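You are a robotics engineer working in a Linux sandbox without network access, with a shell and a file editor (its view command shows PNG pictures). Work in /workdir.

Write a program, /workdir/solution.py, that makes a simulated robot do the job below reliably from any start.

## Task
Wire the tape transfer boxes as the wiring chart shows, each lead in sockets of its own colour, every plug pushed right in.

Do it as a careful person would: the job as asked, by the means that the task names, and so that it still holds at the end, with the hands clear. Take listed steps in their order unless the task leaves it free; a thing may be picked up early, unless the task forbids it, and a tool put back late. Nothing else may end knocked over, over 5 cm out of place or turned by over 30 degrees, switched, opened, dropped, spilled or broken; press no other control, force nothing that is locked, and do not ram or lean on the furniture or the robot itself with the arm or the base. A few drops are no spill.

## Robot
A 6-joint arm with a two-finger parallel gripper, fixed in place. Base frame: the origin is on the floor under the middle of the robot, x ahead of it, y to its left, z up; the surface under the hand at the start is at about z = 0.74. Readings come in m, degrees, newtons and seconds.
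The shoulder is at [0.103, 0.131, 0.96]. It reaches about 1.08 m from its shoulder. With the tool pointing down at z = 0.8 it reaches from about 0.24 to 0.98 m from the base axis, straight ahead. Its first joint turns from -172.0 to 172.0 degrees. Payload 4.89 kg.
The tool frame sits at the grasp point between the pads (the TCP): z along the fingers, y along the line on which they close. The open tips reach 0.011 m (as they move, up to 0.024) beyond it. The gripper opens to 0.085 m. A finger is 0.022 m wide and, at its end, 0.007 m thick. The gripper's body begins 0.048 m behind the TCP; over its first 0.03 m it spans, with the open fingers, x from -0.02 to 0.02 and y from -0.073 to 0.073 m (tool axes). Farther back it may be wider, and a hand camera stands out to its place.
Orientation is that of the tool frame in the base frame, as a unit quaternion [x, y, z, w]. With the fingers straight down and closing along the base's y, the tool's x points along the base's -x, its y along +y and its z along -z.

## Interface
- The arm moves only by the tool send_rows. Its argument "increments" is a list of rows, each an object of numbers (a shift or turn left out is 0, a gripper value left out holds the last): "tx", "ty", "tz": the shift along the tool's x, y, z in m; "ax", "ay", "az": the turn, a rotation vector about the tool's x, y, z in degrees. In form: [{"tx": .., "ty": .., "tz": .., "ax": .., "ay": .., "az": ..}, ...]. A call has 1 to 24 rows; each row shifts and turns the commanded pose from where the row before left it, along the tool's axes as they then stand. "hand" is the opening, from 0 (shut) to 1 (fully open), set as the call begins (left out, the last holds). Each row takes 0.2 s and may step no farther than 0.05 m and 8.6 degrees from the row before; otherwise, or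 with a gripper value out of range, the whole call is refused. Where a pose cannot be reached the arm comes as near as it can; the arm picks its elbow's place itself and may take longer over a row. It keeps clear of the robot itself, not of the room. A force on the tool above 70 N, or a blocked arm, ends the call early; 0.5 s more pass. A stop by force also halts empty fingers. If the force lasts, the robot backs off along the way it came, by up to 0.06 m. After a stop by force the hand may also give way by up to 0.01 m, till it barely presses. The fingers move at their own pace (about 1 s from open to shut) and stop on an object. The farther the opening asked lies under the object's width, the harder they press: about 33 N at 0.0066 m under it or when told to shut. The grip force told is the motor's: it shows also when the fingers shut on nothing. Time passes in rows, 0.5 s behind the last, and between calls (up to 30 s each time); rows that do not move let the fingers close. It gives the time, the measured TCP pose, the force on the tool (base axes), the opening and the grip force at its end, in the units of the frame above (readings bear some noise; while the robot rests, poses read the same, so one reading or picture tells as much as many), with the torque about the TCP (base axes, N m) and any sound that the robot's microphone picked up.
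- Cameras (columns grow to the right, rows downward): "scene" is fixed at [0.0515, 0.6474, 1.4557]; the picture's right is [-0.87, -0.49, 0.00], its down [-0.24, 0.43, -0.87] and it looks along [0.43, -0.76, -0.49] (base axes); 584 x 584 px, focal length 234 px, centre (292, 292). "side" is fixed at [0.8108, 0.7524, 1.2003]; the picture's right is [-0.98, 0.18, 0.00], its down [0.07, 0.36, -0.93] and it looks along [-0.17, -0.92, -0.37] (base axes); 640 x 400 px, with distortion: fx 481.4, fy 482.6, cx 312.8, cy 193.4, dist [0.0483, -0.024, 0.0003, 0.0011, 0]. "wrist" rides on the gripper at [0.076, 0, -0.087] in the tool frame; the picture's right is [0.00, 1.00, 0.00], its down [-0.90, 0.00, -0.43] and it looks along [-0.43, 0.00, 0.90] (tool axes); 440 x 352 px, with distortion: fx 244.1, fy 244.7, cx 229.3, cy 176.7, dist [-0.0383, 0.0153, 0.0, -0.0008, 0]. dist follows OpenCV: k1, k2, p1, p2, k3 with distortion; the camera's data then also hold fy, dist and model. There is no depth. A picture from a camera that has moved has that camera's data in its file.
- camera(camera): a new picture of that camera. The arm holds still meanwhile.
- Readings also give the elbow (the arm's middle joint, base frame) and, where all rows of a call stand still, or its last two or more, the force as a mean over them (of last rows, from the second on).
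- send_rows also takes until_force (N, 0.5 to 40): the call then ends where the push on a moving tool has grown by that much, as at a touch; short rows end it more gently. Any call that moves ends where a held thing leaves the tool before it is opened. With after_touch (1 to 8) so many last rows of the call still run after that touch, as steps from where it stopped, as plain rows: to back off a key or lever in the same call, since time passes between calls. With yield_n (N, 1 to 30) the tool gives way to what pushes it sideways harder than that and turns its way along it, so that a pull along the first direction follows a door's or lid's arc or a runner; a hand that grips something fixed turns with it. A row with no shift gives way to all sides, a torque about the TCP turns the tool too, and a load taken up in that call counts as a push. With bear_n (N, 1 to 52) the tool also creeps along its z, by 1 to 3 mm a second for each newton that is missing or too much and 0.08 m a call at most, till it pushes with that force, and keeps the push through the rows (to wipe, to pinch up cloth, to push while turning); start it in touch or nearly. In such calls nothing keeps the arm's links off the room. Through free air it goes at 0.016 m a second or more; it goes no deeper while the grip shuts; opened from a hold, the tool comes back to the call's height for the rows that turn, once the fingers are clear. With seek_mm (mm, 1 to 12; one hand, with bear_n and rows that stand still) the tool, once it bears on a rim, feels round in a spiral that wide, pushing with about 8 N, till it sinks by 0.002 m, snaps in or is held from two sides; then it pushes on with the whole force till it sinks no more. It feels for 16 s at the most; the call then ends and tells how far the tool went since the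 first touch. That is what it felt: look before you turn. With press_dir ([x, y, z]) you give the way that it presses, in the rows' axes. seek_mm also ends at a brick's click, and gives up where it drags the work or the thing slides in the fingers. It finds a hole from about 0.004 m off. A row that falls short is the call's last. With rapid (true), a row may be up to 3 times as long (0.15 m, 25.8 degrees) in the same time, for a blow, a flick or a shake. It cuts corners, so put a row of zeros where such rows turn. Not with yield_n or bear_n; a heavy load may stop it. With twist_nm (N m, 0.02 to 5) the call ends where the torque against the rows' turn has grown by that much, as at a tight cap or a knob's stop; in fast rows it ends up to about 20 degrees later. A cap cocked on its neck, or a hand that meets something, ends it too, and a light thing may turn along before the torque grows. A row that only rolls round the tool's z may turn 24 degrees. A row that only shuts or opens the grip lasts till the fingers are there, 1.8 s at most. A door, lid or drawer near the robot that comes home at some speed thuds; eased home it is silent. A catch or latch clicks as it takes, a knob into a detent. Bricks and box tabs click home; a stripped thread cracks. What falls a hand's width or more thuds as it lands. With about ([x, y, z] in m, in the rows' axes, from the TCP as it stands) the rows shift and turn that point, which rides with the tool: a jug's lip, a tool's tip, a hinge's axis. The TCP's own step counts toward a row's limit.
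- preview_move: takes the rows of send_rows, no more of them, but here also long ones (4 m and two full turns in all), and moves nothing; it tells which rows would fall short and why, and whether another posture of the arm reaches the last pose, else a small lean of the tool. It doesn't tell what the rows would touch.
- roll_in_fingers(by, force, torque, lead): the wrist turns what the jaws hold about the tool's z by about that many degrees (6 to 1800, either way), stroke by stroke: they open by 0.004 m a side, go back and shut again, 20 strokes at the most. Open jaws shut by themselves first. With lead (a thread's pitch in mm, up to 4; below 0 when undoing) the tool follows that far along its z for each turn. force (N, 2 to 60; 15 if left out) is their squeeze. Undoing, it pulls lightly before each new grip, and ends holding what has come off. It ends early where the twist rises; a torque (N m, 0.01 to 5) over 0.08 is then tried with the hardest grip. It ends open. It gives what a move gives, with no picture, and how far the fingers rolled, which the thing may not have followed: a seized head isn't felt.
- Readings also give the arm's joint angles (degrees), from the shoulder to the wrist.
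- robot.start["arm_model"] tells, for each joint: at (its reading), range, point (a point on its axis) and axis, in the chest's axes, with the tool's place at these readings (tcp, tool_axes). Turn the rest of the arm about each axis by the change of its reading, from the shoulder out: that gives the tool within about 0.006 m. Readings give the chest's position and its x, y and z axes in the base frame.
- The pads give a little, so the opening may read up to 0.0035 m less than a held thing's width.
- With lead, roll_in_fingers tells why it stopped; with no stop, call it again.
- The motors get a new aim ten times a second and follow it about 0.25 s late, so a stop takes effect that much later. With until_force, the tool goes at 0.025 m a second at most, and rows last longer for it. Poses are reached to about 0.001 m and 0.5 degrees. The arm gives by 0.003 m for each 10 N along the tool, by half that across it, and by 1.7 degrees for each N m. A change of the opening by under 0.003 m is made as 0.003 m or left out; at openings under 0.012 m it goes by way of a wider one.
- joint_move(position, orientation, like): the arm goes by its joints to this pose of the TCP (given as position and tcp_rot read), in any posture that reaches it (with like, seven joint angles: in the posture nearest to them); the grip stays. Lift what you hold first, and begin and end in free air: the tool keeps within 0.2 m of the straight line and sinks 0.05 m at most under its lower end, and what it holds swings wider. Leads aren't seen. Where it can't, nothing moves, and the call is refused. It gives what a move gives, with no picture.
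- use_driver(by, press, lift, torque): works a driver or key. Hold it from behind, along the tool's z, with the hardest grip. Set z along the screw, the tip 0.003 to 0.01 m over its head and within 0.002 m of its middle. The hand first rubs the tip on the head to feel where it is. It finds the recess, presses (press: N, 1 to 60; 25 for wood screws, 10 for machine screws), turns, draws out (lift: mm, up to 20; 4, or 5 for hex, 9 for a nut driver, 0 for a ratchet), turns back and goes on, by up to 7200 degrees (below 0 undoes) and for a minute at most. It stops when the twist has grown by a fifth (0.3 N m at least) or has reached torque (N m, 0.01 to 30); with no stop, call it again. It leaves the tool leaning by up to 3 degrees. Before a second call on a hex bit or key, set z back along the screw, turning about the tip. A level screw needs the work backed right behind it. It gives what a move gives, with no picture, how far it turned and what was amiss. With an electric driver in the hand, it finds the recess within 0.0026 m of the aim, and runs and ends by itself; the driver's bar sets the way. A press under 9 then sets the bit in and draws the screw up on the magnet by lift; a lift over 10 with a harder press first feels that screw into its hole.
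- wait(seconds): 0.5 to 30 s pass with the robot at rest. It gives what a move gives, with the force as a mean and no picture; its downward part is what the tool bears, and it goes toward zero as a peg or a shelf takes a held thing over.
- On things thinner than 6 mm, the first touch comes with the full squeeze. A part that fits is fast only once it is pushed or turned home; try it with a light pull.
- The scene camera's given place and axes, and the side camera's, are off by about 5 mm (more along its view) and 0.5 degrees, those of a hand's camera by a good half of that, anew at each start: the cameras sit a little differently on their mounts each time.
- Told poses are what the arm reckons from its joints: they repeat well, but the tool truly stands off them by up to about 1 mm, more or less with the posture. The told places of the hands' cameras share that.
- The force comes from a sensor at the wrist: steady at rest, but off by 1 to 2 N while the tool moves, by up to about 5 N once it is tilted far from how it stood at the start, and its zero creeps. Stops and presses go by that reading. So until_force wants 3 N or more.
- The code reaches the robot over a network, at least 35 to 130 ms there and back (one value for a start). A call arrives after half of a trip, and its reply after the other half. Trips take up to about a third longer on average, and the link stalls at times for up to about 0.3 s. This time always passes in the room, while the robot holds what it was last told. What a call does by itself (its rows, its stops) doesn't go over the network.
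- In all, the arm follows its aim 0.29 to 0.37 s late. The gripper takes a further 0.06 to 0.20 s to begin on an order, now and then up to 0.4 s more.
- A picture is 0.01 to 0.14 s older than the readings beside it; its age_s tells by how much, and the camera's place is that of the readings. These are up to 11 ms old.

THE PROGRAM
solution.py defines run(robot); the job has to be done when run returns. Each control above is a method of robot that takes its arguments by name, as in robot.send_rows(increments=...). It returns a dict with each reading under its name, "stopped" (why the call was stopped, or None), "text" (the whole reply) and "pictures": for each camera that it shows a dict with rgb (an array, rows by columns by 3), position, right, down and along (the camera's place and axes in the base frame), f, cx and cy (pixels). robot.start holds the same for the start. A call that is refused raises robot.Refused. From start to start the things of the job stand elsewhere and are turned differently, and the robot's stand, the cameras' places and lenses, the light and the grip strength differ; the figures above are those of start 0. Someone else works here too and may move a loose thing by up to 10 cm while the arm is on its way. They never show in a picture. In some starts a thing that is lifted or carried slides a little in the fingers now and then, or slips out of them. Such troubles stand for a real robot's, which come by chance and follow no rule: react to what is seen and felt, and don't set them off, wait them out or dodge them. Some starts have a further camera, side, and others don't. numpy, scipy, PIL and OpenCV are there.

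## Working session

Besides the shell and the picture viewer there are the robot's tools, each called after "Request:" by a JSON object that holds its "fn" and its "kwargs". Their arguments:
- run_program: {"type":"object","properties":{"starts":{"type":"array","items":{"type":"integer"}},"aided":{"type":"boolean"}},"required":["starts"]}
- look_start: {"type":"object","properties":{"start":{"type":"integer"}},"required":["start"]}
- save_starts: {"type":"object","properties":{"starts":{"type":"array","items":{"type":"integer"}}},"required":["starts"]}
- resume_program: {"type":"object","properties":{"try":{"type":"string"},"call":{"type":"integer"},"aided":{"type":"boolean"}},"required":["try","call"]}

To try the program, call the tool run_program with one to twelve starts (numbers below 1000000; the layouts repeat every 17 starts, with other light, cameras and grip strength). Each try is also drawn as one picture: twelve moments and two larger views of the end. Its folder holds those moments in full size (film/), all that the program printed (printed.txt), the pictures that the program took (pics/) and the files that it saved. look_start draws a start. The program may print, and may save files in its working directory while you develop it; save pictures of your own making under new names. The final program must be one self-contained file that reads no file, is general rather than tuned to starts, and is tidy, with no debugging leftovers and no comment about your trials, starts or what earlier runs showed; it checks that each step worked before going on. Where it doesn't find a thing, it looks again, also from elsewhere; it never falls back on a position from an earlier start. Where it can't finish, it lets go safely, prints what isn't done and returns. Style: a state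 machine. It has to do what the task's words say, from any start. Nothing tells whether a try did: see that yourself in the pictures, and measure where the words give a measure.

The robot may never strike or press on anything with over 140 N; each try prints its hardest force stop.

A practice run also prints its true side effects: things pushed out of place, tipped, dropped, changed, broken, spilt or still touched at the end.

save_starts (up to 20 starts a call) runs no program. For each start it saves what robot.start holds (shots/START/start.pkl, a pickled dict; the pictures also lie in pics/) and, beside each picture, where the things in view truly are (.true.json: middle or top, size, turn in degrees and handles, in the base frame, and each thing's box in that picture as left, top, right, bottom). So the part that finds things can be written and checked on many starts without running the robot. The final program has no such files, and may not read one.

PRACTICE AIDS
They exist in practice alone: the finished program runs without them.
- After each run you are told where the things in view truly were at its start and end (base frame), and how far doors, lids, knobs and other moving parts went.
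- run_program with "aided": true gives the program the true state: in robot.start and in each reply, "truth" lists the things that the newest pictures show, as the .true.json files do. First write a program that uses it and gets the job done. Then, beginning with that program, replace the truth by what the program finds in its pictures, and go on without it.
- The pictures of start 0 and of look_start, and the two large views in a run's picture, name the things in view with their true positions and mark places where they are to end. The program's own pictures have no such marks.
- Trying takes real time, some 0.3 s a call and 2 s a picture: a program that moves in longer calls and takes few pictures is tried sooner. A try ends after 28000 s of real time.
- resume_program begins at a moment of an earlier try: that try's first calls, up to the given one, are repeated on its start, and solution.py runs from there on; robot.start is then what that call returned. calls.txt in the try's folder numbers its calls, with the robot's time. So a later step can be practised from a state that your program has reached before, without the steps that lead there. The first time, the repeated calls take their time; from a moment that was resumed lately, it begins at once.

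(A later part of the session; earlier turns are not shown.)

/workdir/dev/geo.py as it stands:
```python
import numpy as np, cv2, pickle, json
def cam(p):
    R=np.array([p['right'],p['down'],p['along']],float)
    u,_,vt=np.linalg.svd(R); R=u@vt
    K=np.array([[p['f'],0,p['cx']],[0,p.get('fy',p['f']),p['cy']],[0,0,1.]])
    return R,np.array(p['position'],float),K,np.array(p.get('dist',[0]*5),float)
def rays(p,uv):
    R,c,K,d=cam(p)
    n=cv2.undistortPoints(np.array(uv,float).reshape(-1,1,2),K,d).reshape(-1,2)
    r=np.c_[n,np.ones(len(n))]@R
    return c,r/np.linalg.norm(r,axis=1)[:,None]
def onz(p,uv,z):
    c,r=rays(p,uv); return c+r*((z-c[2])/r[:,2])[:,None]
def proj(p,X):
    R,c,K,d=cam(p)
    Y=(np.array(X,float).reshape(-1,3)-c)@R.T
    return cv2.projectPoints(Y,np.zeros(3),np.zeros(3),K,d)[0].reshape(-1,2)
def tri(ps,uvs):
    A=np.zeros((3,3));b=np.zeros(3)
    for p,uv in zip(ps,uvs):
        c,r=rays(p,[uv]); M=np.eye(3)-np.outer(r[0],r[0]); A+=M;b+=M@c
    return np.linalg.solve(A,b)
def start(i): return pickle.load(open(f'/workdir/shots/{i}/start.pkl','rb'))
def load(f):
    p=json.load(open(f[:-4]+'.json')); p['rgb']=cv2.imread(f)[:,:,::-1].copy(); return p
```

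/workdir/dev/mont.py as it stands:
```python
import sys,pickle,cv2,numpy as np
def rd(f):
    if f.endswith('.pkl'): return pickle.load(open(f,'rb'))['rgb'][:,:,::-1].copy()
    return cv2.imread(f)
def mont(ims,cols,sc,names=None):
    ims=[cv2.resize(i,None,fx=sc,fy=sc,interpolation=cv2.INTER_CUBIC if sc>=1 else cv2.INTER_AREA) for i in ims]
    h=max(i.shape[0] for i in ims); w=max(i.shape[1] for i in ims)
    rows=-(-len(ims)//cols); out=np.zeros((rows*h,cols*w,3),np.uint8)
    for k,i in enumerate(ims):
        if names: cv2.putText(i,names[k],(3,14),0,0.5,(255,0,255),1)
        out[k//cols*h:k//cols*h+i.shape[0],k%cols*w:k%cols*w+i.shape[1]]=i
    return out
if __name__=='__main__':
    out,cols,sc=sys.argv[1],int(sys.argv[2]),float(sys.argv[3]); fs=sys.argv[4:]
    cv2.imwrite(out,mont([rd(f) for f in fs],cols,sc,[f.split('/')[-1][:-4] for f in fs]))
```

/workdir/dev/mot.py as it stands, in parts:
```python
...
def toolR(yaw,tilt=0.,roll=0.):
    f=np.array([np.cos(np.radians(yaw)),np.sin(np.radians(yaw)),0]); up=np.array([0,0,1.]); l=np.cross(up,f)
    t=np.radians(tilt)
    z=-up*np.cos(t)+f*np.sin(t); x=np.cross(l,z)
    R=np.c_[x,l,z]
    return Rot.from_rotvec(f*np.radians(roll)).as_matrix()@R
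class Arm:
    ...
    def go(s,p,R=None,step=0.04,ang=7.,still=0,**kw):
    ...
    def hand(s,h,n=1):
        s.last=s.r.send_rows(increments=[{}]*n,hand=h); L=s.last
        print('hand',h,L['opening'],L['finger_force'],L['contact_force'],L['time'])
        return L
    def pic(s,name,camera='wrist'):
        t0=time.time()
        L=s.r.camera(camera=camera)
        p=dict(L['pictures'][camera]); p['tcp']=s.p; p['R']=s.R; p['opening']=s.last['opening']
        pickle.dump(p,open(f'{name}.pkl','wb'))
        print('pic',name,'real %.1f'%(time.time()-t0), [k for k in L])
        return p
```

View /workdir/v/m.png

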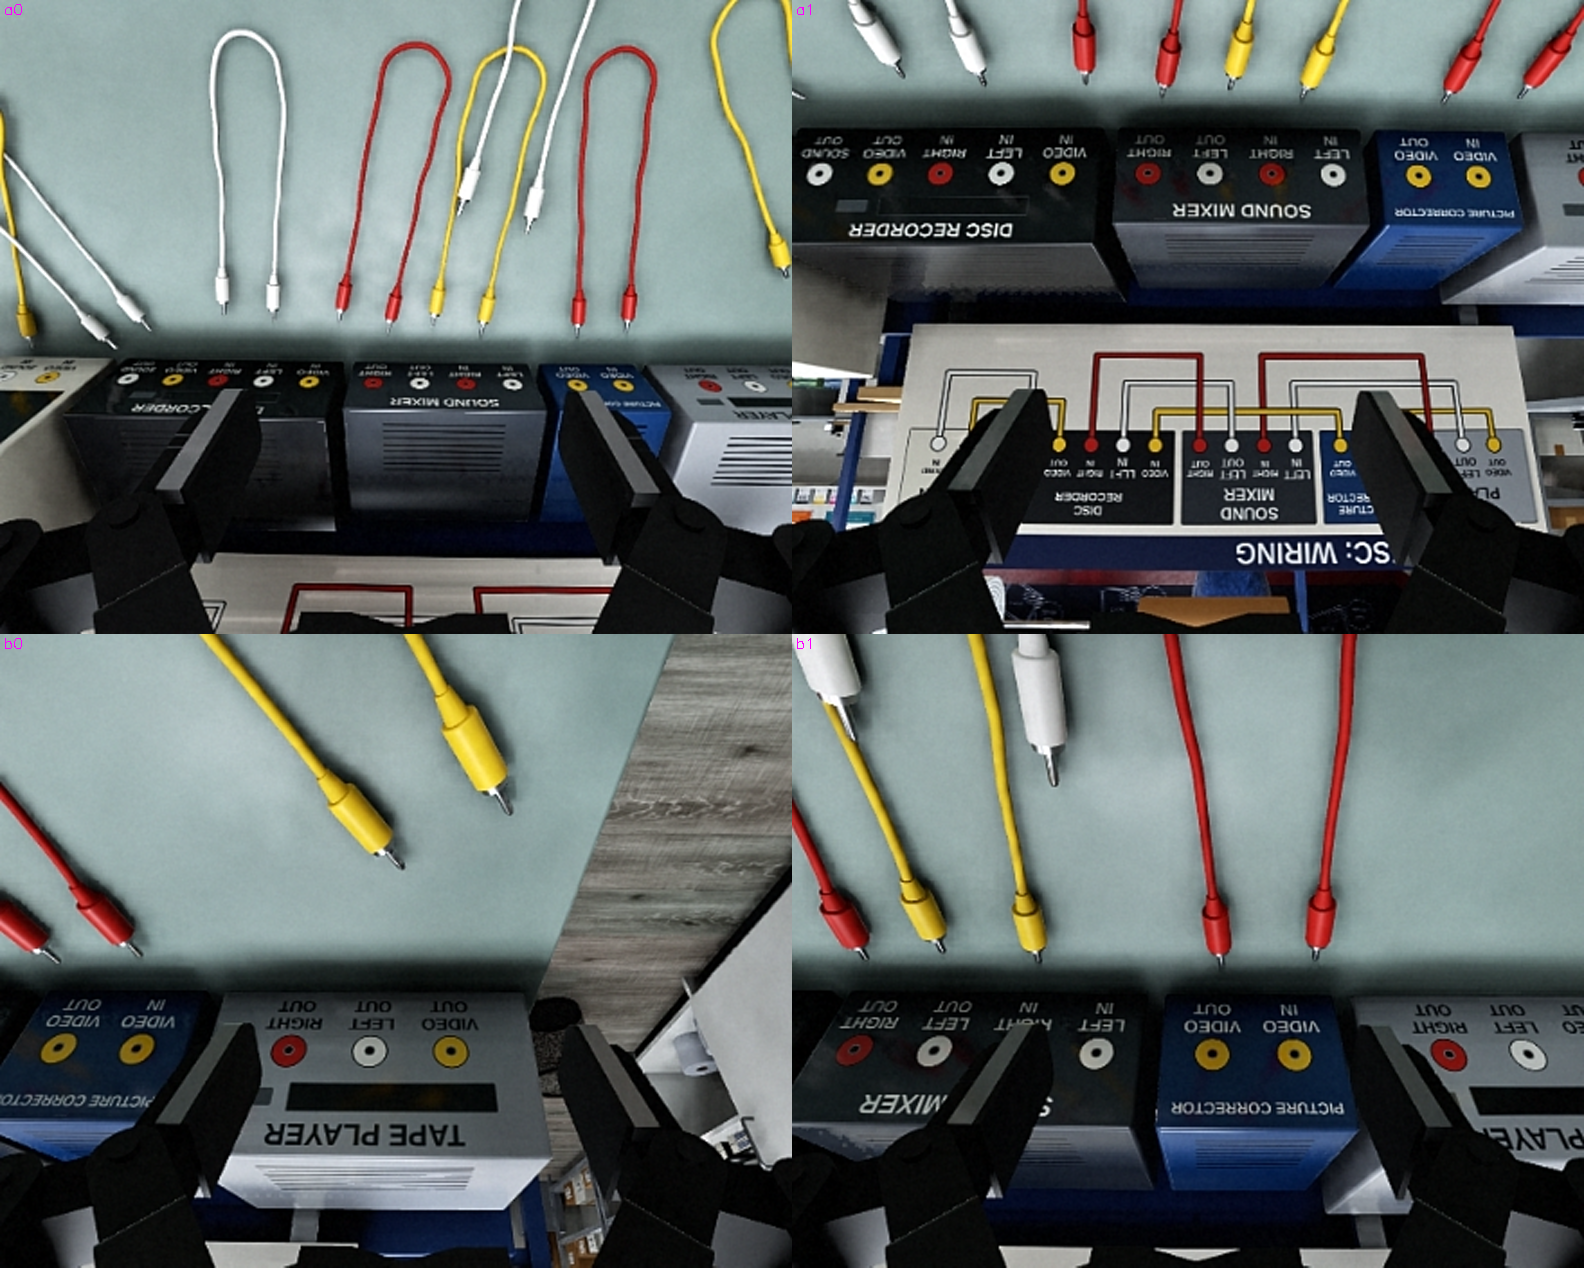

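View /workdir/v/m2.png

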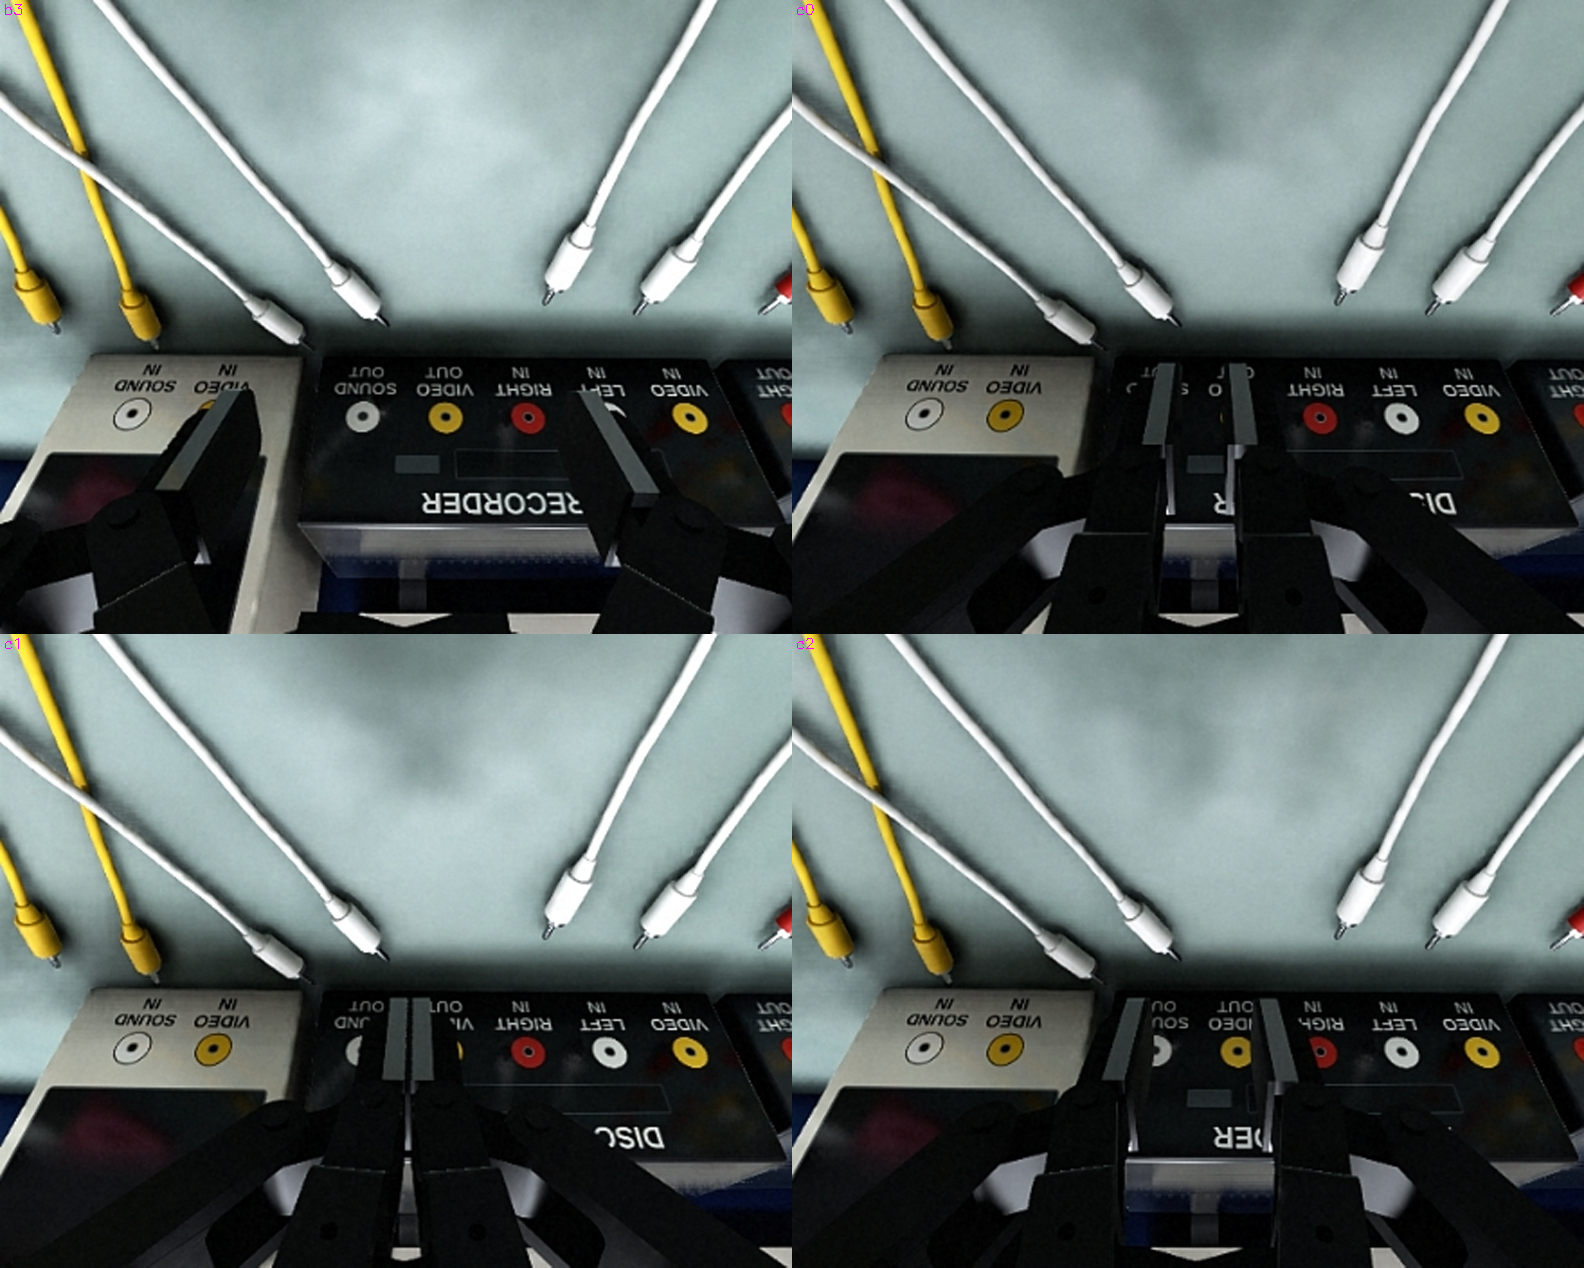

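```bash
cd /workdir/dev; cat > m1.py <<'EOF'
from geo import *
R='../runs/002_start0/'
P={n:pickle.load(open(R+n+'.pkl','rb')) for n in 'a0 a1 b0 b1 b2 b3 c1'.split()}
yaw=-44.7
f=np.array([np.cos(np.radians(yaw)),np.sin(np.radians(yaw)),0]); l=np.array([-f[1],f[0],0]); up=np.array([0,0,1.])
o=np.array([0.658,-0.272,0.74]); B=np.array([f,l,up])
def px(x,y,k): return ((x-792*(k%2)+.5)/1.8-.5,(y-634*(k//2)+.5)/1.8-.5)
obs={0:[('b0',px(451,1052,2))],1:[('b0',px(370,1051,2)),('b1',px(1528,1054,3))],2:[('b0',px(289,1050,2)),('b1',px(1449,1054,3)),('a0',px(710,386,0))],
3:[('b0',px(137,1049,2)),('b1',px(1294,1054,3)),('a1',px(1479,177,1))],4:[('b0',px(58,1048,2)),('b1',px(1213,1053,3)),('a1',px(1419,176,1))],
5:[('b1',px(1096,1052,3)),('a1',px(1333,175,1)),('a0',px(513,384,0))],7:[('b1',px(934,1051,3)),('a1',px(1210,174,1)),('a0',px(419,383,0))],8:[('b1',px(854,1050,3)),('a1',px(1148,174,1)),('a0',px(373,382,0))],
9:[('b3',px(689,417,0)),('a1',px(1062,173,1)),('a0',px(309,381,0))],11:[('b3',px(528,417,0)),('a1',px(941,173,1)),('a0',px(218,380,0))],13:[('b3',px(362,416,0)),('a1',px(819,174,1)),('a0',px(127,379,0))],14:[('c1',px(213,1049,2)),('a0',px(48,377,0))],15:[('c1',px(132,1048,2)),('a0',px(8,376,0))]}
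for k,ob in obs.items():
    if len(ob)>1:
        X=tri([P[n] for n,_ in ob],[u for _,u in ob]); print(k,np.round(B@(X-o)*1000,1),[np.round(proj(P[n],X)[0]-u,1) for n,u in ob])
# rectified views
def rect(p,org,ex,ey,w,h,res):
    u,v=np.meshgrid(np.arange(int(w/res))*res,np.arange(int(h/res))*res)
    X=org+u[...,None]*ex+v[...,None]*ey
    uv=proj(p,X.reshape(-1,3)).reshape(*u.shape,2).astype(np.float32)
    return cv2.remap(p['rgb'],uv[...,0],uv[...,1],cv2.INTER_CUBIC)
im=rect(P['b1'],o+f*-0.0+l*0.33+up*0.006,-l,-f,0.15,0.15,0.00015)
for i in range(0,16): cv2.line(im,(0,int(i*.01/.00015)),(20,int(i*.01/.00015)),(255,0,255)); cv2.line(im,(int(i*.01/.00015),0),(int(i*.01/.00015),20),(255,0,255))
cv2.imwrite('../v/m.png',im[:,:,::-1])
p=P['b0']; print(p['position'],p['R'].T@(p['position']-p['tcp']),p['R'].T@np.array([p['right'],p['down'],p['along']]).T, p['age_s'])
EOF
python3 m1.py
```

```text
1 [ 11.1 425.9  37.6] [array([-0. ,  0.5]), array([-0.1, -0.5])]
2 [ 10.8 382.3  37.6] [array([0.2, 1. ]), array([ 0.5, -0.3]), array([-0.6, -0.3])]
3 [  9.6 298.4  37.9] [array([-0.6,  1. ]), array([1.4, 0. ]), array([-0.8, -0.8])]
4 [  9.1 254.6  37.6] [array([-0.5,  1. ]), array([0.8, 0.2]), array([-0.4, -0.9])]
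5 [  7.6 192.2  38.7] [array([0.4, 1.1]), array([-0. , -0.7]), array([-0.2, -0.1])]
7 [  7.7 104.4  38.1] [array([-0.3,  0.6]), array([-0.3, -0.8]), array([0.3, 0.2])]
8 [ 7.  60.8 38.1] [array([-0.6,  0.6]), array([-0.1, -1. ]), array([0.2, 0.4])]
9 [ 7.7 -0.8 37.5] [array([ 1. , -1.1]), array([-0.5, -0.3]), array([-0.2,  0.9])]
11 [  7.7 -88.3  36.6] [array([ 1. , -1.2]), array([-0.9, -0.3]), array([-0.2,  0.9])]
13 [   7.1 -176.9   36.6] [array([ 0.9, -0.7]), array([-1.3, -0.6]), array([-0.1,  0.8])]
14 [   3.8 -254.9   37.5] [array([ 1.4, -1. ]), array([-1. ,  0.4])]
15 [   3.6 -297.    36.6] [array([ 3. , -1.7]), array([-2.1,  0.4])]
[0.8283 0.193  0.8862] [ 7.69900294e-02 -9.22688935e-05 -8.57885007e-02] [[-1.63682131e-03 -9.02803096e-01 -4.29983898e-01]
 [ 1.00006026e+00 -1.19851763e-03 -1.25877816e-03]
 [ 6.15894029e-04 -4.29972503e-01  9.02813111e-01]] 0.017
```

View /workdir/v/m.png

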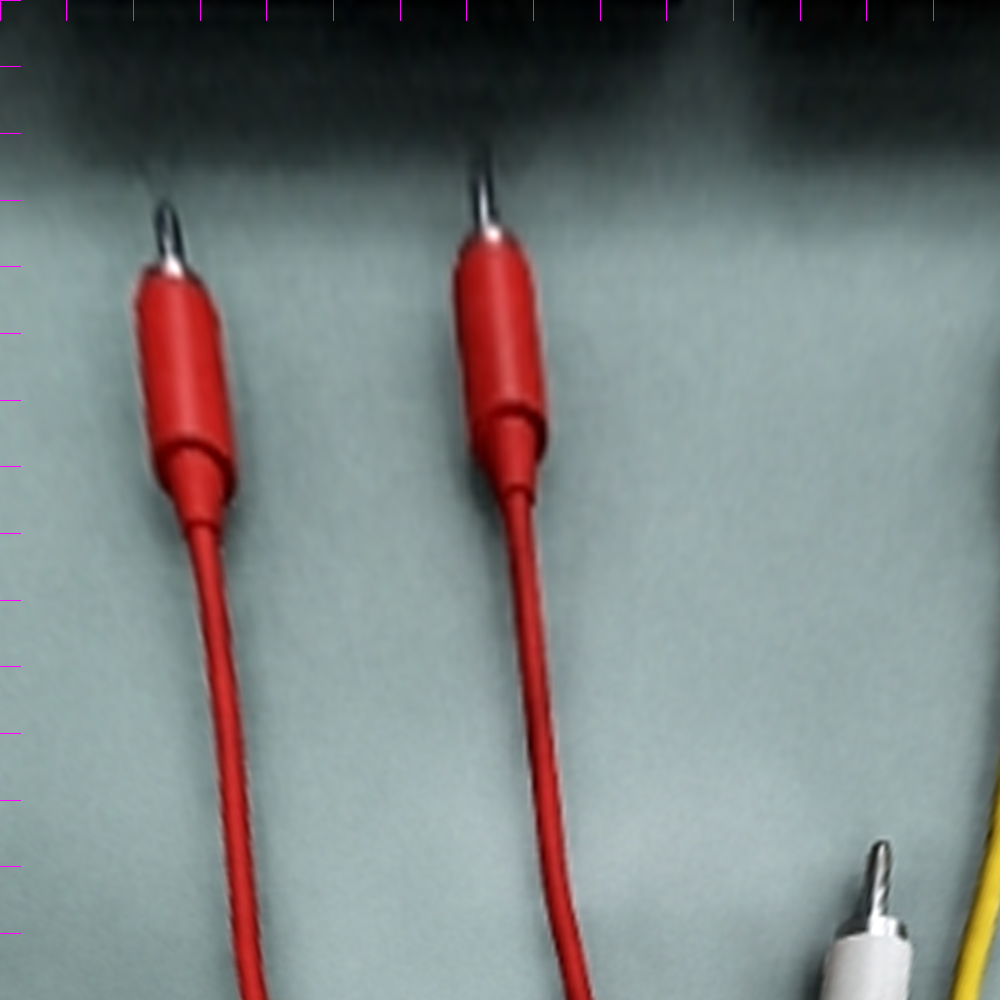

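```bash
cd /workdir; cat dev/mot.py > solution.py; cat >> solution.py <<'EOF'
def run(robot):
    a=Arm(robot)
    yaw=-45.1
    f=np.array([np.cos(np.radians(-44.7)),np.sin(np.radians(-44.7)),0]); l=np.array([-f[1],f[0],0]); up=np.array([0,0,1.])
    o=np.array([0.658,-0.272,0.74])
    def W(x,y,z): return o+f*x+l*y+up*z
    T=15
    R=toolR(-38,T); d=np.array([np.cos(np.radians(-38)),np.sin(np.radians(-38)),0])
    g=np.array([0.833,-0.017,0.746])-d*0.0035
    z=R[:,2]
    a.go(g-z*0.10,R,hand=0.28); a.pic('a0')
    a.go(g-z*0.032,R); a.pic('a1')
    a.go(g-z*0.010,R,step=0.002,until_force=3); print(a.p-g, a.R.T@(g-a.p)); print(a.last['text'])
    a.go(a.p+up*0.0015,R); print(a.p-g, a.R.T@(g-a.p)); a.pic('a2')
    a.hand(0,5); a.pic('a3'); print(a.last['text']); a.pic('s0','side')
    off=a.R.T@(g-a.p)
    a.go(a.p+up*0.04,R); a.pic('a4'); a.pic('s1','side')
    R=toolR(yaw,T); s=W(0.0108,0.3823,0.0376); n=np.array([np.cos(np.radians(yaw)),np.sin(np.radians(yaw)),0])
    a.go(s-n*0.045-R@off,R); a.pic('a5'); a.pic('s2','side')
    a.go(s-n*0.034-R@off,R); a.pic('a6')
    for i in range(22):
        a.go(s-n*(0.033-0.001*i)-R@off,R,still=2); print(i,'depth',n@(a.p+R@off-s),'F',np.array(a.last['contact_force'])@np.c_[n,l,up], [x for x in a.last['text'].split('\n') if 'sound' in x or 'click' in x])
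        if i%4==3: a.pic(f'b{i:02d}')
        if np.linalg.norm(a.last['contact_force'])>35: break
    a.pic('c0'); a.pic('s3','side')
    print([t for t in a.last.get('truth',[])])
    a.hand(0.28,4); a.pic('c1')
    a.go(a.p-R[:,2]*0.06,R); a.pic('c2'); a.pic('s4','side')
EOF
```

```text
(no output)
```

Request:
{"fn": "run_program", "kwargs": {"starts": [0], "aided": true}}

```text
start 0: the program ran to its end; ended at 46 s after 52 calls; force stops 0; side effects: none; picture: runs/003_start0/film.png
truly, at the start (base frame, m): yellow lead middle [0.767, 0.162, 0.742]; yellow plug middle [0.895, 0.16, 0.746], turned -102.0 degrees; yellow plug middle [0.885, 0.113, 0.746], turned -102.0 degrees; white lead middle [0.597, 0.066, 0.743]; white plug middle [0.692, -0.023, 0.746], turned -141.0 degrees; white plug middle [0.641, -0.053, 0.746], turned -150.0 degrees; red lead middle [0.72, 0.042, 0.742]; red plug middle [0.833, -0.017, 0.746], turned -128.0 degrees; red plug middle [0.804, -0.054, 0.746], turned -128.0 degrees; yellow lead middle [0.645, -0.03, 0.742]; yellow plug middle [0.739, -0.117, 0.746], turned -142.0 degrees; yellow plug middle [0.701, -0.145, 0.746], turned -143.0 degrees; white lead middle [0.494, -0.166, 0.742]; white plug middle [0.589, -0.252, 0.746], turned -143.0 degrees; white plug middle [0.55, -0.281, 0.746], turned -143.0 degrees; red lead middle [0.588, -0.086, 0.742]
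truly, at the end (base frame, m): yellow lead middle [0.767, 0.162, 0.742]; yellow plug middle [0.895, 0.16, 0.746], turned -102.0 degrees; yellow plug middle [0.885, 0.113, 0.746], turned -102.0 degrees; white lead middle [0.597, 0.066, 0.743]; white plug middle [0.692, -0.023, 0.746], turned -141.0 degrees; white plug middle [0.641, -0.053, 0.746], turned -150.0 degrees; red lead middle [0.794, 0.071, 0.75]; red plug middle [0.921, 0.006, 0.778], turned -135.0 degrees; red plug middle [0.808, -0.064, 0.746], turned -152.0 degrees; yellow lead middle [0.645, -0.03, 0.742]; yellow plug middle [0.739, -0.117, 0.746], turned -142.0 degrees; yellow plug middle [0.701, -0.145, 0.746], turned -143.0 degrees; white lead middle [0.494, -0.166, 0.742]; white plug middle [0.589, -0.252, 0.746], turned -143.0 degrees; white plug middle [0.55, -0.281, 0.746], turned -143.0 degrees; red lead middle [0.588, -0.086, 0.742]
: [0.012, 0.012, 0.05], 'yaw': -102.0, 'tilt': 90, 'foot_top_z': [0.74, 0.752]}, {'name': 'white lead', 'centre': [0.597, 0.066, 0.743], 'corners': [[0.537, 0.127, 0.738], [0.63, -0.033, 0.747], [0.678, -0.005, 0.746], [0.568, 0.143, 0.74]], 'top_z': 0.747}, {'name': 'white plug', 'centre': [0.692, -0.023, 0.746], 'size': [0.012, 0.012, 0.05], 'yaw': -141.0, 'tilt': 90, 'foot_top_z': [0.739, 0.753]}, {'name': 'white plug', 'centre': [0.641, -0.053, 0.746], 'size': [0.012, 0.012, 0.05], 'yaw': -150.0, 'tilt': 89, 'foot_top_z': [0.739, 0.753]}, {'name': 'red lead', 'centre': [0.794, 0.071, 0.75], 'corners': [[0.732, 0.126, 0.746], [0.798, -0.044, 0.746], [0.905, 0.023, 0.776], [0.77, 0.149, 0.745]], 'top_z': 0.776}, {'name': 'red plug', 'centre': [0.921, 0.006, 0.778], 'size': [0.012, 0.012, 0.05], 'yaw': -135.0, 'tilt': 96, 'foot_top_z': [0.769, 0.787]}, {'name': 'red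 plug', 'centre': [0.808, -0.064, 0.746], 'size': [0.012, 0.012, 0.05], 'yaw': -152.0, 'tilt': 90, 'foot_top_z': [0.74, 0.753]}, {'name': 'yellow lead', 'centre': [0.645, -0.03, 0.742], 'corners': [[0.58, 0.021, 0.742], [0.687, -0.126, 0.746], [0.725, -0.098, 0.746], [0.61, 0.049, 0.742]], 'top_z': 0.746}, {'name': 'yellow plug', 'centre': [0.739, -0.117, 0.746], 'size': [0.012, 0.012, 0.05], 'yaw': -142.0, 'tilt': 90, 'foot_top_z': [0.74, 0.752]}, {'name': 'yellow plug', 'centre': [0.701, -0.145, 0.746], 'size': [0.012, 0.012, 0.05], 'yaw': -143.0, 'tilt': 90, 'foot_top_z': [0.74, 0.752]}, {'name': 'white lead', 'centre': [0.494, -0.166, 0.742], 'corners': [[0.43, -0.111, 0.742], [0.536, -0.262, 0.746], [0.575, -0.233, 0.746], [0.459, -0.091, 0.742]], 'top_z': 0.746}, {'name': 'white plug', 'centre': [0.589, -0.252, 0.746], 'size': [0.012, 0.012, 0.05], 'yaw': -143.0, 'tilt': 90, 'foot_top_z': [0.74, 0.752]}, {'name': 'white plug', 'centre': [0.55, -0.281, 0.746], 'size': [0.012, 0.012, 0.05], 'yaw': -143.0, 'tilt': 90, 'foot_top_z': [0.74, 0.752]}, {'name': 'red lead', 'centre': [0.588, -0.086, 0.742], 'corners': [[0.527, -0.026, 0.742], [0.623, -0.185, 0.746], [0.663, -0.16, 0.746], [0.56, -0.004, 0.742]], 'top_z': 0.746}]
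hand 0.28 0.0239 0.1 [-0.9, 0.1, 0.0] 44.8
pic c1 real 0.6 ['stopped', 'text', 'taken', 'truth', 'pictures']
go err [ 3.7 -8.6 -6.2] [ 0.69 -1.7   0.22] F [-0.2, -0.7, -0.4] T [0.1, -0.03, 0.02] op 0.0239 0.1 stop None t 46.0 pics [] real 0.6
pic c2 real 0.4 ['stopped', 'text', 'taken', 'truth', 'pictures']
pic s4 real 0.6 ['stopped', 'text', 'taken', 'truth', 'pictures']
```

```bash
cd /workdir; R=runs/003_start0; cut -c1-220 $R/printed.txt | grep -v '^pic'; python3 dev/mont.py v/m.png 3 1.3 $R/a[0-6].pkl $R/c0.pkl $R/c2.pkl; python3 dev/mont.py v/m2.png 2 1.3 $R/s[0134].pkl
```

```text
go err [-0.2  0.2 -0.3] [ 0.04  0.29 -0.  ] F [-0.7, -0.3, -0.1] T [0.02, -0.1, 0.03] op 0.0239 0.0 stop None t 2.7 pics [] real 1.2
go err [-0.   0.1  0.8] [-0.04 -0.3   0.04] F [-0.4, -0.5, 0.0] T [0.05, -0.04, 0.03] op 0.0239 0.0 stop None t 3.9 pics [] real 0.5
go err [-2.1  1.4  9.7] [-0.04 -0.3   0.04] F [-0.3, -0.7, 0.6] T [0.04, -0.08, 0.06] op 0.0239 0.1 stop stopped in row 9: the force on the tool changed by as much as was asked; the commanded pose now lies on the row's l
[-0.00414196  0.00294518  0.0194    ] [0.00022259 0.0002164  0.02005227]
time: 6.2
position: [0.8261, -0.0119, 0.7654]
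tcp_rot: [0.323, 0.937, -0.043, 0.126]
contact_force: [-0.3, -0.7, 0.6]
wrist_torque: [0.04, -0.08, 0.06]
opening: 0.0239
finger_force: 0.1
joint angles: [-8.6, 48.5, 0.0, 84.3, 146.2, 97.4, 28.6]
elbow: [0.376, -0.0409, 1.2419]
joints allow a turn about the tool's z of: [140.0, -200.0]
chest position: [-0.0001, -0.0003, 0.9601]
chest axes: [[1.0, 0.0, 0.0], [0.0, 1.0, 0.0], [0.0, 0.0, 1.0]]
stopped in row 9: the force on the tool changed by as much as was asked; the commanded pose now lies on the row's line, as far along as the tool got
go err [-0.1  0.2  0. ] [ 0.18  0.36 -0.02] F [-0.8, -0.1, -0.1] T [0.01, -0.1, 0.03] op 0.0239 0.2 stop None t 7.1 pics [] real 0.6
[-0.00424196  0.00314518  0.0209    ] [0.00017567 0.00020128 0.02155516]
hand 0 0.0124 33.4 [-0.5, -0.5, -0.2] 9.2
time: 9.2
position: [0.8259, -0.0116, 0.7668]
tcp_rot: [0.323, 0.938, -0.043, 0.12]
contact_force: [-0.5, -0.5, -0.2]
mean force: [-0.48, -0.28, -0.2]
wrist_torque: [0.06, -0.06, 0.04]
opening: 0.0124
finger_force: 33.4
joint angles: [-8.6, 48.4, 0.0, 83.7, 144.9, 97.3, 28.6]
elbow: [0.3751, -0.0411, 1.242]
joints allow a turn about the tool's z of: [140.0, -200.0]
chest position: [-0.0001, -0.0003, 0.9601]
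chest axes: [[1.0, 0.0, 0.0], [0.0, 1.0, 0.0], [0.0, 0.0, 1.0]]
go err [ 0.1 -0.2 -0.6] [-0.23  0.14  0.18] F [-0.5, -0.6, -0.2] T [0.08, -0.07, 0.02] op 0.0124 32.6 stop None t 10.4 pics [] real 1.5
go err [-0.2  0.2  0.9] [-0.12 -0.15 -0.39] F [-0.5, -0.5, 0.0] T [0.05, -0.07, 0.05] op 0.0124 32.8 stop None t 11.8 pics [] real 2.6
go err [ 0.2  0.3 -0.8] [-0.01 -0.05  0.11] F [-0.5, -0.4, 0.0] T [0.04, -0.05, 0.03] op 0.0124 32.7 stop None t 12.9 pics [] real 2.0
go err [-0.  -0.1  0.2] [-0.01 -0.05  0.11] F [-0.8, -0.3, -0.2] T [0.03, -0.1, 0.03] op 0.0124 32.8 stop None t 14.2 pics [] real 1.6
0 depth -0.0329472140572208 F [-0.35219531 -0.7759556  -0.2       ] []
go err [-0.1 -0.2  0.3] [-0.01 -0.05  0.11] F [-0.5, -0.2, -0.2] T [0.03, -0.07, 0.02] op 0.0124 32.8 stop None t 15.5 pics [] real 1.4
1 depth -0.031957019244633934 F [-0.21126782 -0.49385725 -0.2       ] []
go err [0.5 0.2 0.2] [ 0.48 -0.01 -0.1 ] F [-0.8, -0.1, -0.5] T [-0.01, -0.12, 0.04] op 0.0124 33.0 stop None t 16.8 pics [] real 2.3
2 depth -0.030756297094366458 F [-0.49386327 -0.63379571 -0.5       ] []
go err [0.1 0.  0.3] [-0.14  0.26  0.09] F [-0.8, -0.3, -0.2] T [0.02, -0.09, 0.04] op 0.0124 33.0 stop None t 18.1 pics [] real 2.4
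3 depth -0.029907029769210797 F [-0.35219531 -0.7759556  -0.2       ] []
go err [-0.5  0.4 -0.1] [ 0.04 -0.2   0.  ] F [-1.8, 1.6, 1.6] T [0.04, -0.04, 0.06] op 0.0124 33.1 stop None t 19.5 pics [] real 1.3
4 depth -0.02962394066082558 F [-2.40391257 -0.12883131  1.6       ] []
go err [-1.1  1.   0.1] [-0.17  0.25 -0.12] F [-3.8, 4.1, 1.0] T [0.11, 0.02, 0.06] op 0.0124 33.1 stop None t 20.8 pics [] real 1.3
5 depth -0.029482519519985265 F [-5.5865053   0.24137797  1.        ] []
go err [-1.6  1.7  0.1] [0.1  0.53 0.06] F [-10.8, 6.9, 2.8] T [0.13, 0.09, -0.02] op 0.0124 32.7 stop None t 22.1 pics [] real 1.0
6 depth -0.029341345205849467 F [-12.51095784  -2.69214642   2.8       ] []
go err [ 1.4 -0.7 -0.2] [-0.11 -0.27  0.02] F [-7.7, 6.3, 2.0] T [0.19, 0.08, 0.03] op 0.0124 33.1 stop None t 23.4 pics [] real 1.5
7 depth -0.02453376689739236 F [-9.89775207 -0.93810253  2.        ] []
go err [ 0.6  0.  -0.2] [-0.22 -0.22  0.03] F [-5.5, 5.7, 0.6] T [0.22, 0.09, 0.04] op 0.0124 32.8 stop None t 24.7 pics [] real 1.0
8 depth -0.024604354054460223 F [-7.91983071  0.18288614  0.6       ] []
go err [0.  0.6 0. ] [ 0.07  0.28 -0.3 ] F [-3.0, 6.6, 0.5] T [0.23, -0.03, 0.13] op 0.0124 32.4 stop None t 26.0 pics [] real 1.3
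9 depth -0.024392098929847453 F [-6.79265764  2.58109242  0.5       ] []
go err [-0.7  1.4 -0.2] [ 0.17 -0.13 -0.17] F [-6.3, 10.5, 1.6] T [0.28, 0.02, 0.17] op 0.0124 32.4 stop None t 27.3 pics [] real 1.2
10 depth -0.02446293291361991 F [-11.88455919   3.03200785   1.6       ] []
go err [-0.4  0.4  0.4] [-0.57  0.43  0.04] F [-5.9, 11.3, 1.2] T [0.25, -0.01, 0.2] op 0.0124 33.1 stop None t 28.6 pics [] real 1.6
11 depth -0.022552883618809527 F [-12.16888243   3.88200531   1.2       ] []
go err [-0.9  1.3  0.4] [0.22 0.24 0.04] F [-12.4, 13.4, 2.7] T [0.43, 0.2, 0.16] op 0.0124 33.0 stop None t 30.0 pics [] real 1.3
12 depth -0.022553377272218712 F [-18.2445613    0.80261864   2.7       ] []
go err [-1.5  2.   0.5] [0.26 0.34 0.03] F [-18.2, 19.0, 5.3] T [0.39, 0.24, 0.12] op 0.0124 32.7 stop None t 31.3 pics [] real 1.0
13 depth -0.022482790115150773 F [-26.3053195    0.70340641   5.3       ] []
go err [-0.8  1.2  0.6] [-0.06  0.21 -0.14] F [-19.0, 20.8, 5.6] T [0.49, 0.31, 0.12] op 0.0124 33.1 stop None t 32.6 pics [] real 1.0
14 depth -0.02043206015961386 F [-28.14502847   1.4201297    5.6       ] []
go err [ 0.1 -0.1  0.8] [-0.21  0.14 -0.12] F [-19.2, 21.6, 6.8] T [0.51, 0.28, 0.06] op 0.0124 33.1 stop None t 33.9 pics [] real 1.0
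15 depth -0.017885985971078877 F [-28.85287465   1.84809034   6.8       ] []
go err [ 0.4 -0.2  0.7] [ 0.15 -0.51 -0.12] F [-19.7, 20.8, 9.0] T [0.48, 0.33, 0.15] op 0.0124 32.9 stop None t 35.2 pics [] real 1.1
16 depth -0.016613442530220575 F [-28.63913857   0.92775341   9.        ] []
go err [-0.2  0.2  0.7] [-0.18 -0.1  -0.01] F [-18.1, 22.0, 8.7] T [0.45, 0.25, 0.15] op 0.0124 32.8 stop None t 36.5 pics [] real 1.1
17 depth -0.016330353421835354 F [-28.35975186   2.9061443    8.7       ] []
go err [0.1 0.2 0.6] [-0.14  0.   -0.02] F [-20.1, 21.2, 10.8] T [0.45, 0.31, 0.14] op 0.0124 32.6 stop None t 37.8 pics [] real 1.1
18 depth -0.015128643964749501 F [-29.20482313   0.93071532  10.8       ] []
go err [-0.4  0.6  0.5] [-0.01  0.21  0.22] F [-19.7, 23.5, 13.1] T [0.53, 0.32, 0.19] op 0.0124 32.7 stop None t 39.3 pics [] real 1.5
19 depth -0.014704380542228562 F [-30.55165613   2.84691199  13.1       ] []
go err [ 0.7 -0.5 -0.1] [-0.03 -0.04 -0.03] F [-20.9, 23.3, 12.0] T [0.47, 0.25, 0.25] op 0.0124 32.6 stop None t 40.7 pics [] real 1.1
20 depth -0.012158800007102767 F [-31.25703405   1.86067845  12.        ] []
go err [ 0.   0.3 -0.1] [0.18 0.12 0.09] F [-20.7, 23.7, 11.9] T [0.42, 0.29, 0.21] op 0.0124 32.7 stop None t 42.0 pics [] real 1.1
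21 depth -0.012158800007102767 F [-31.39919567   2.28567718  11.9       ] []
[{'name': 'yellow lead', 'centre': [0.767, 0.162, 0.742], 'corners': [[0.688, 0.199, 0.742], [0.683, 0.161, 0.742], [0.863, 0.117, 0.746], [0.872, 0.165, 0.746]], 'top_z': 0.746}, {'name': 'yellow plug', 'centre': [0.895
hand 0.28 0.0239 0.1 [-0.9, 0.1, 0.0] 44.8
go err [ 3.7 -8.6 -6.2] [ 0.69 -1.7   0.22] F [-0.2, -0.7, -0.4] T [0.1, -0.03, 0.02] op 0.0239 0.1 stop None t 46.0 pics [] real 0.6
```

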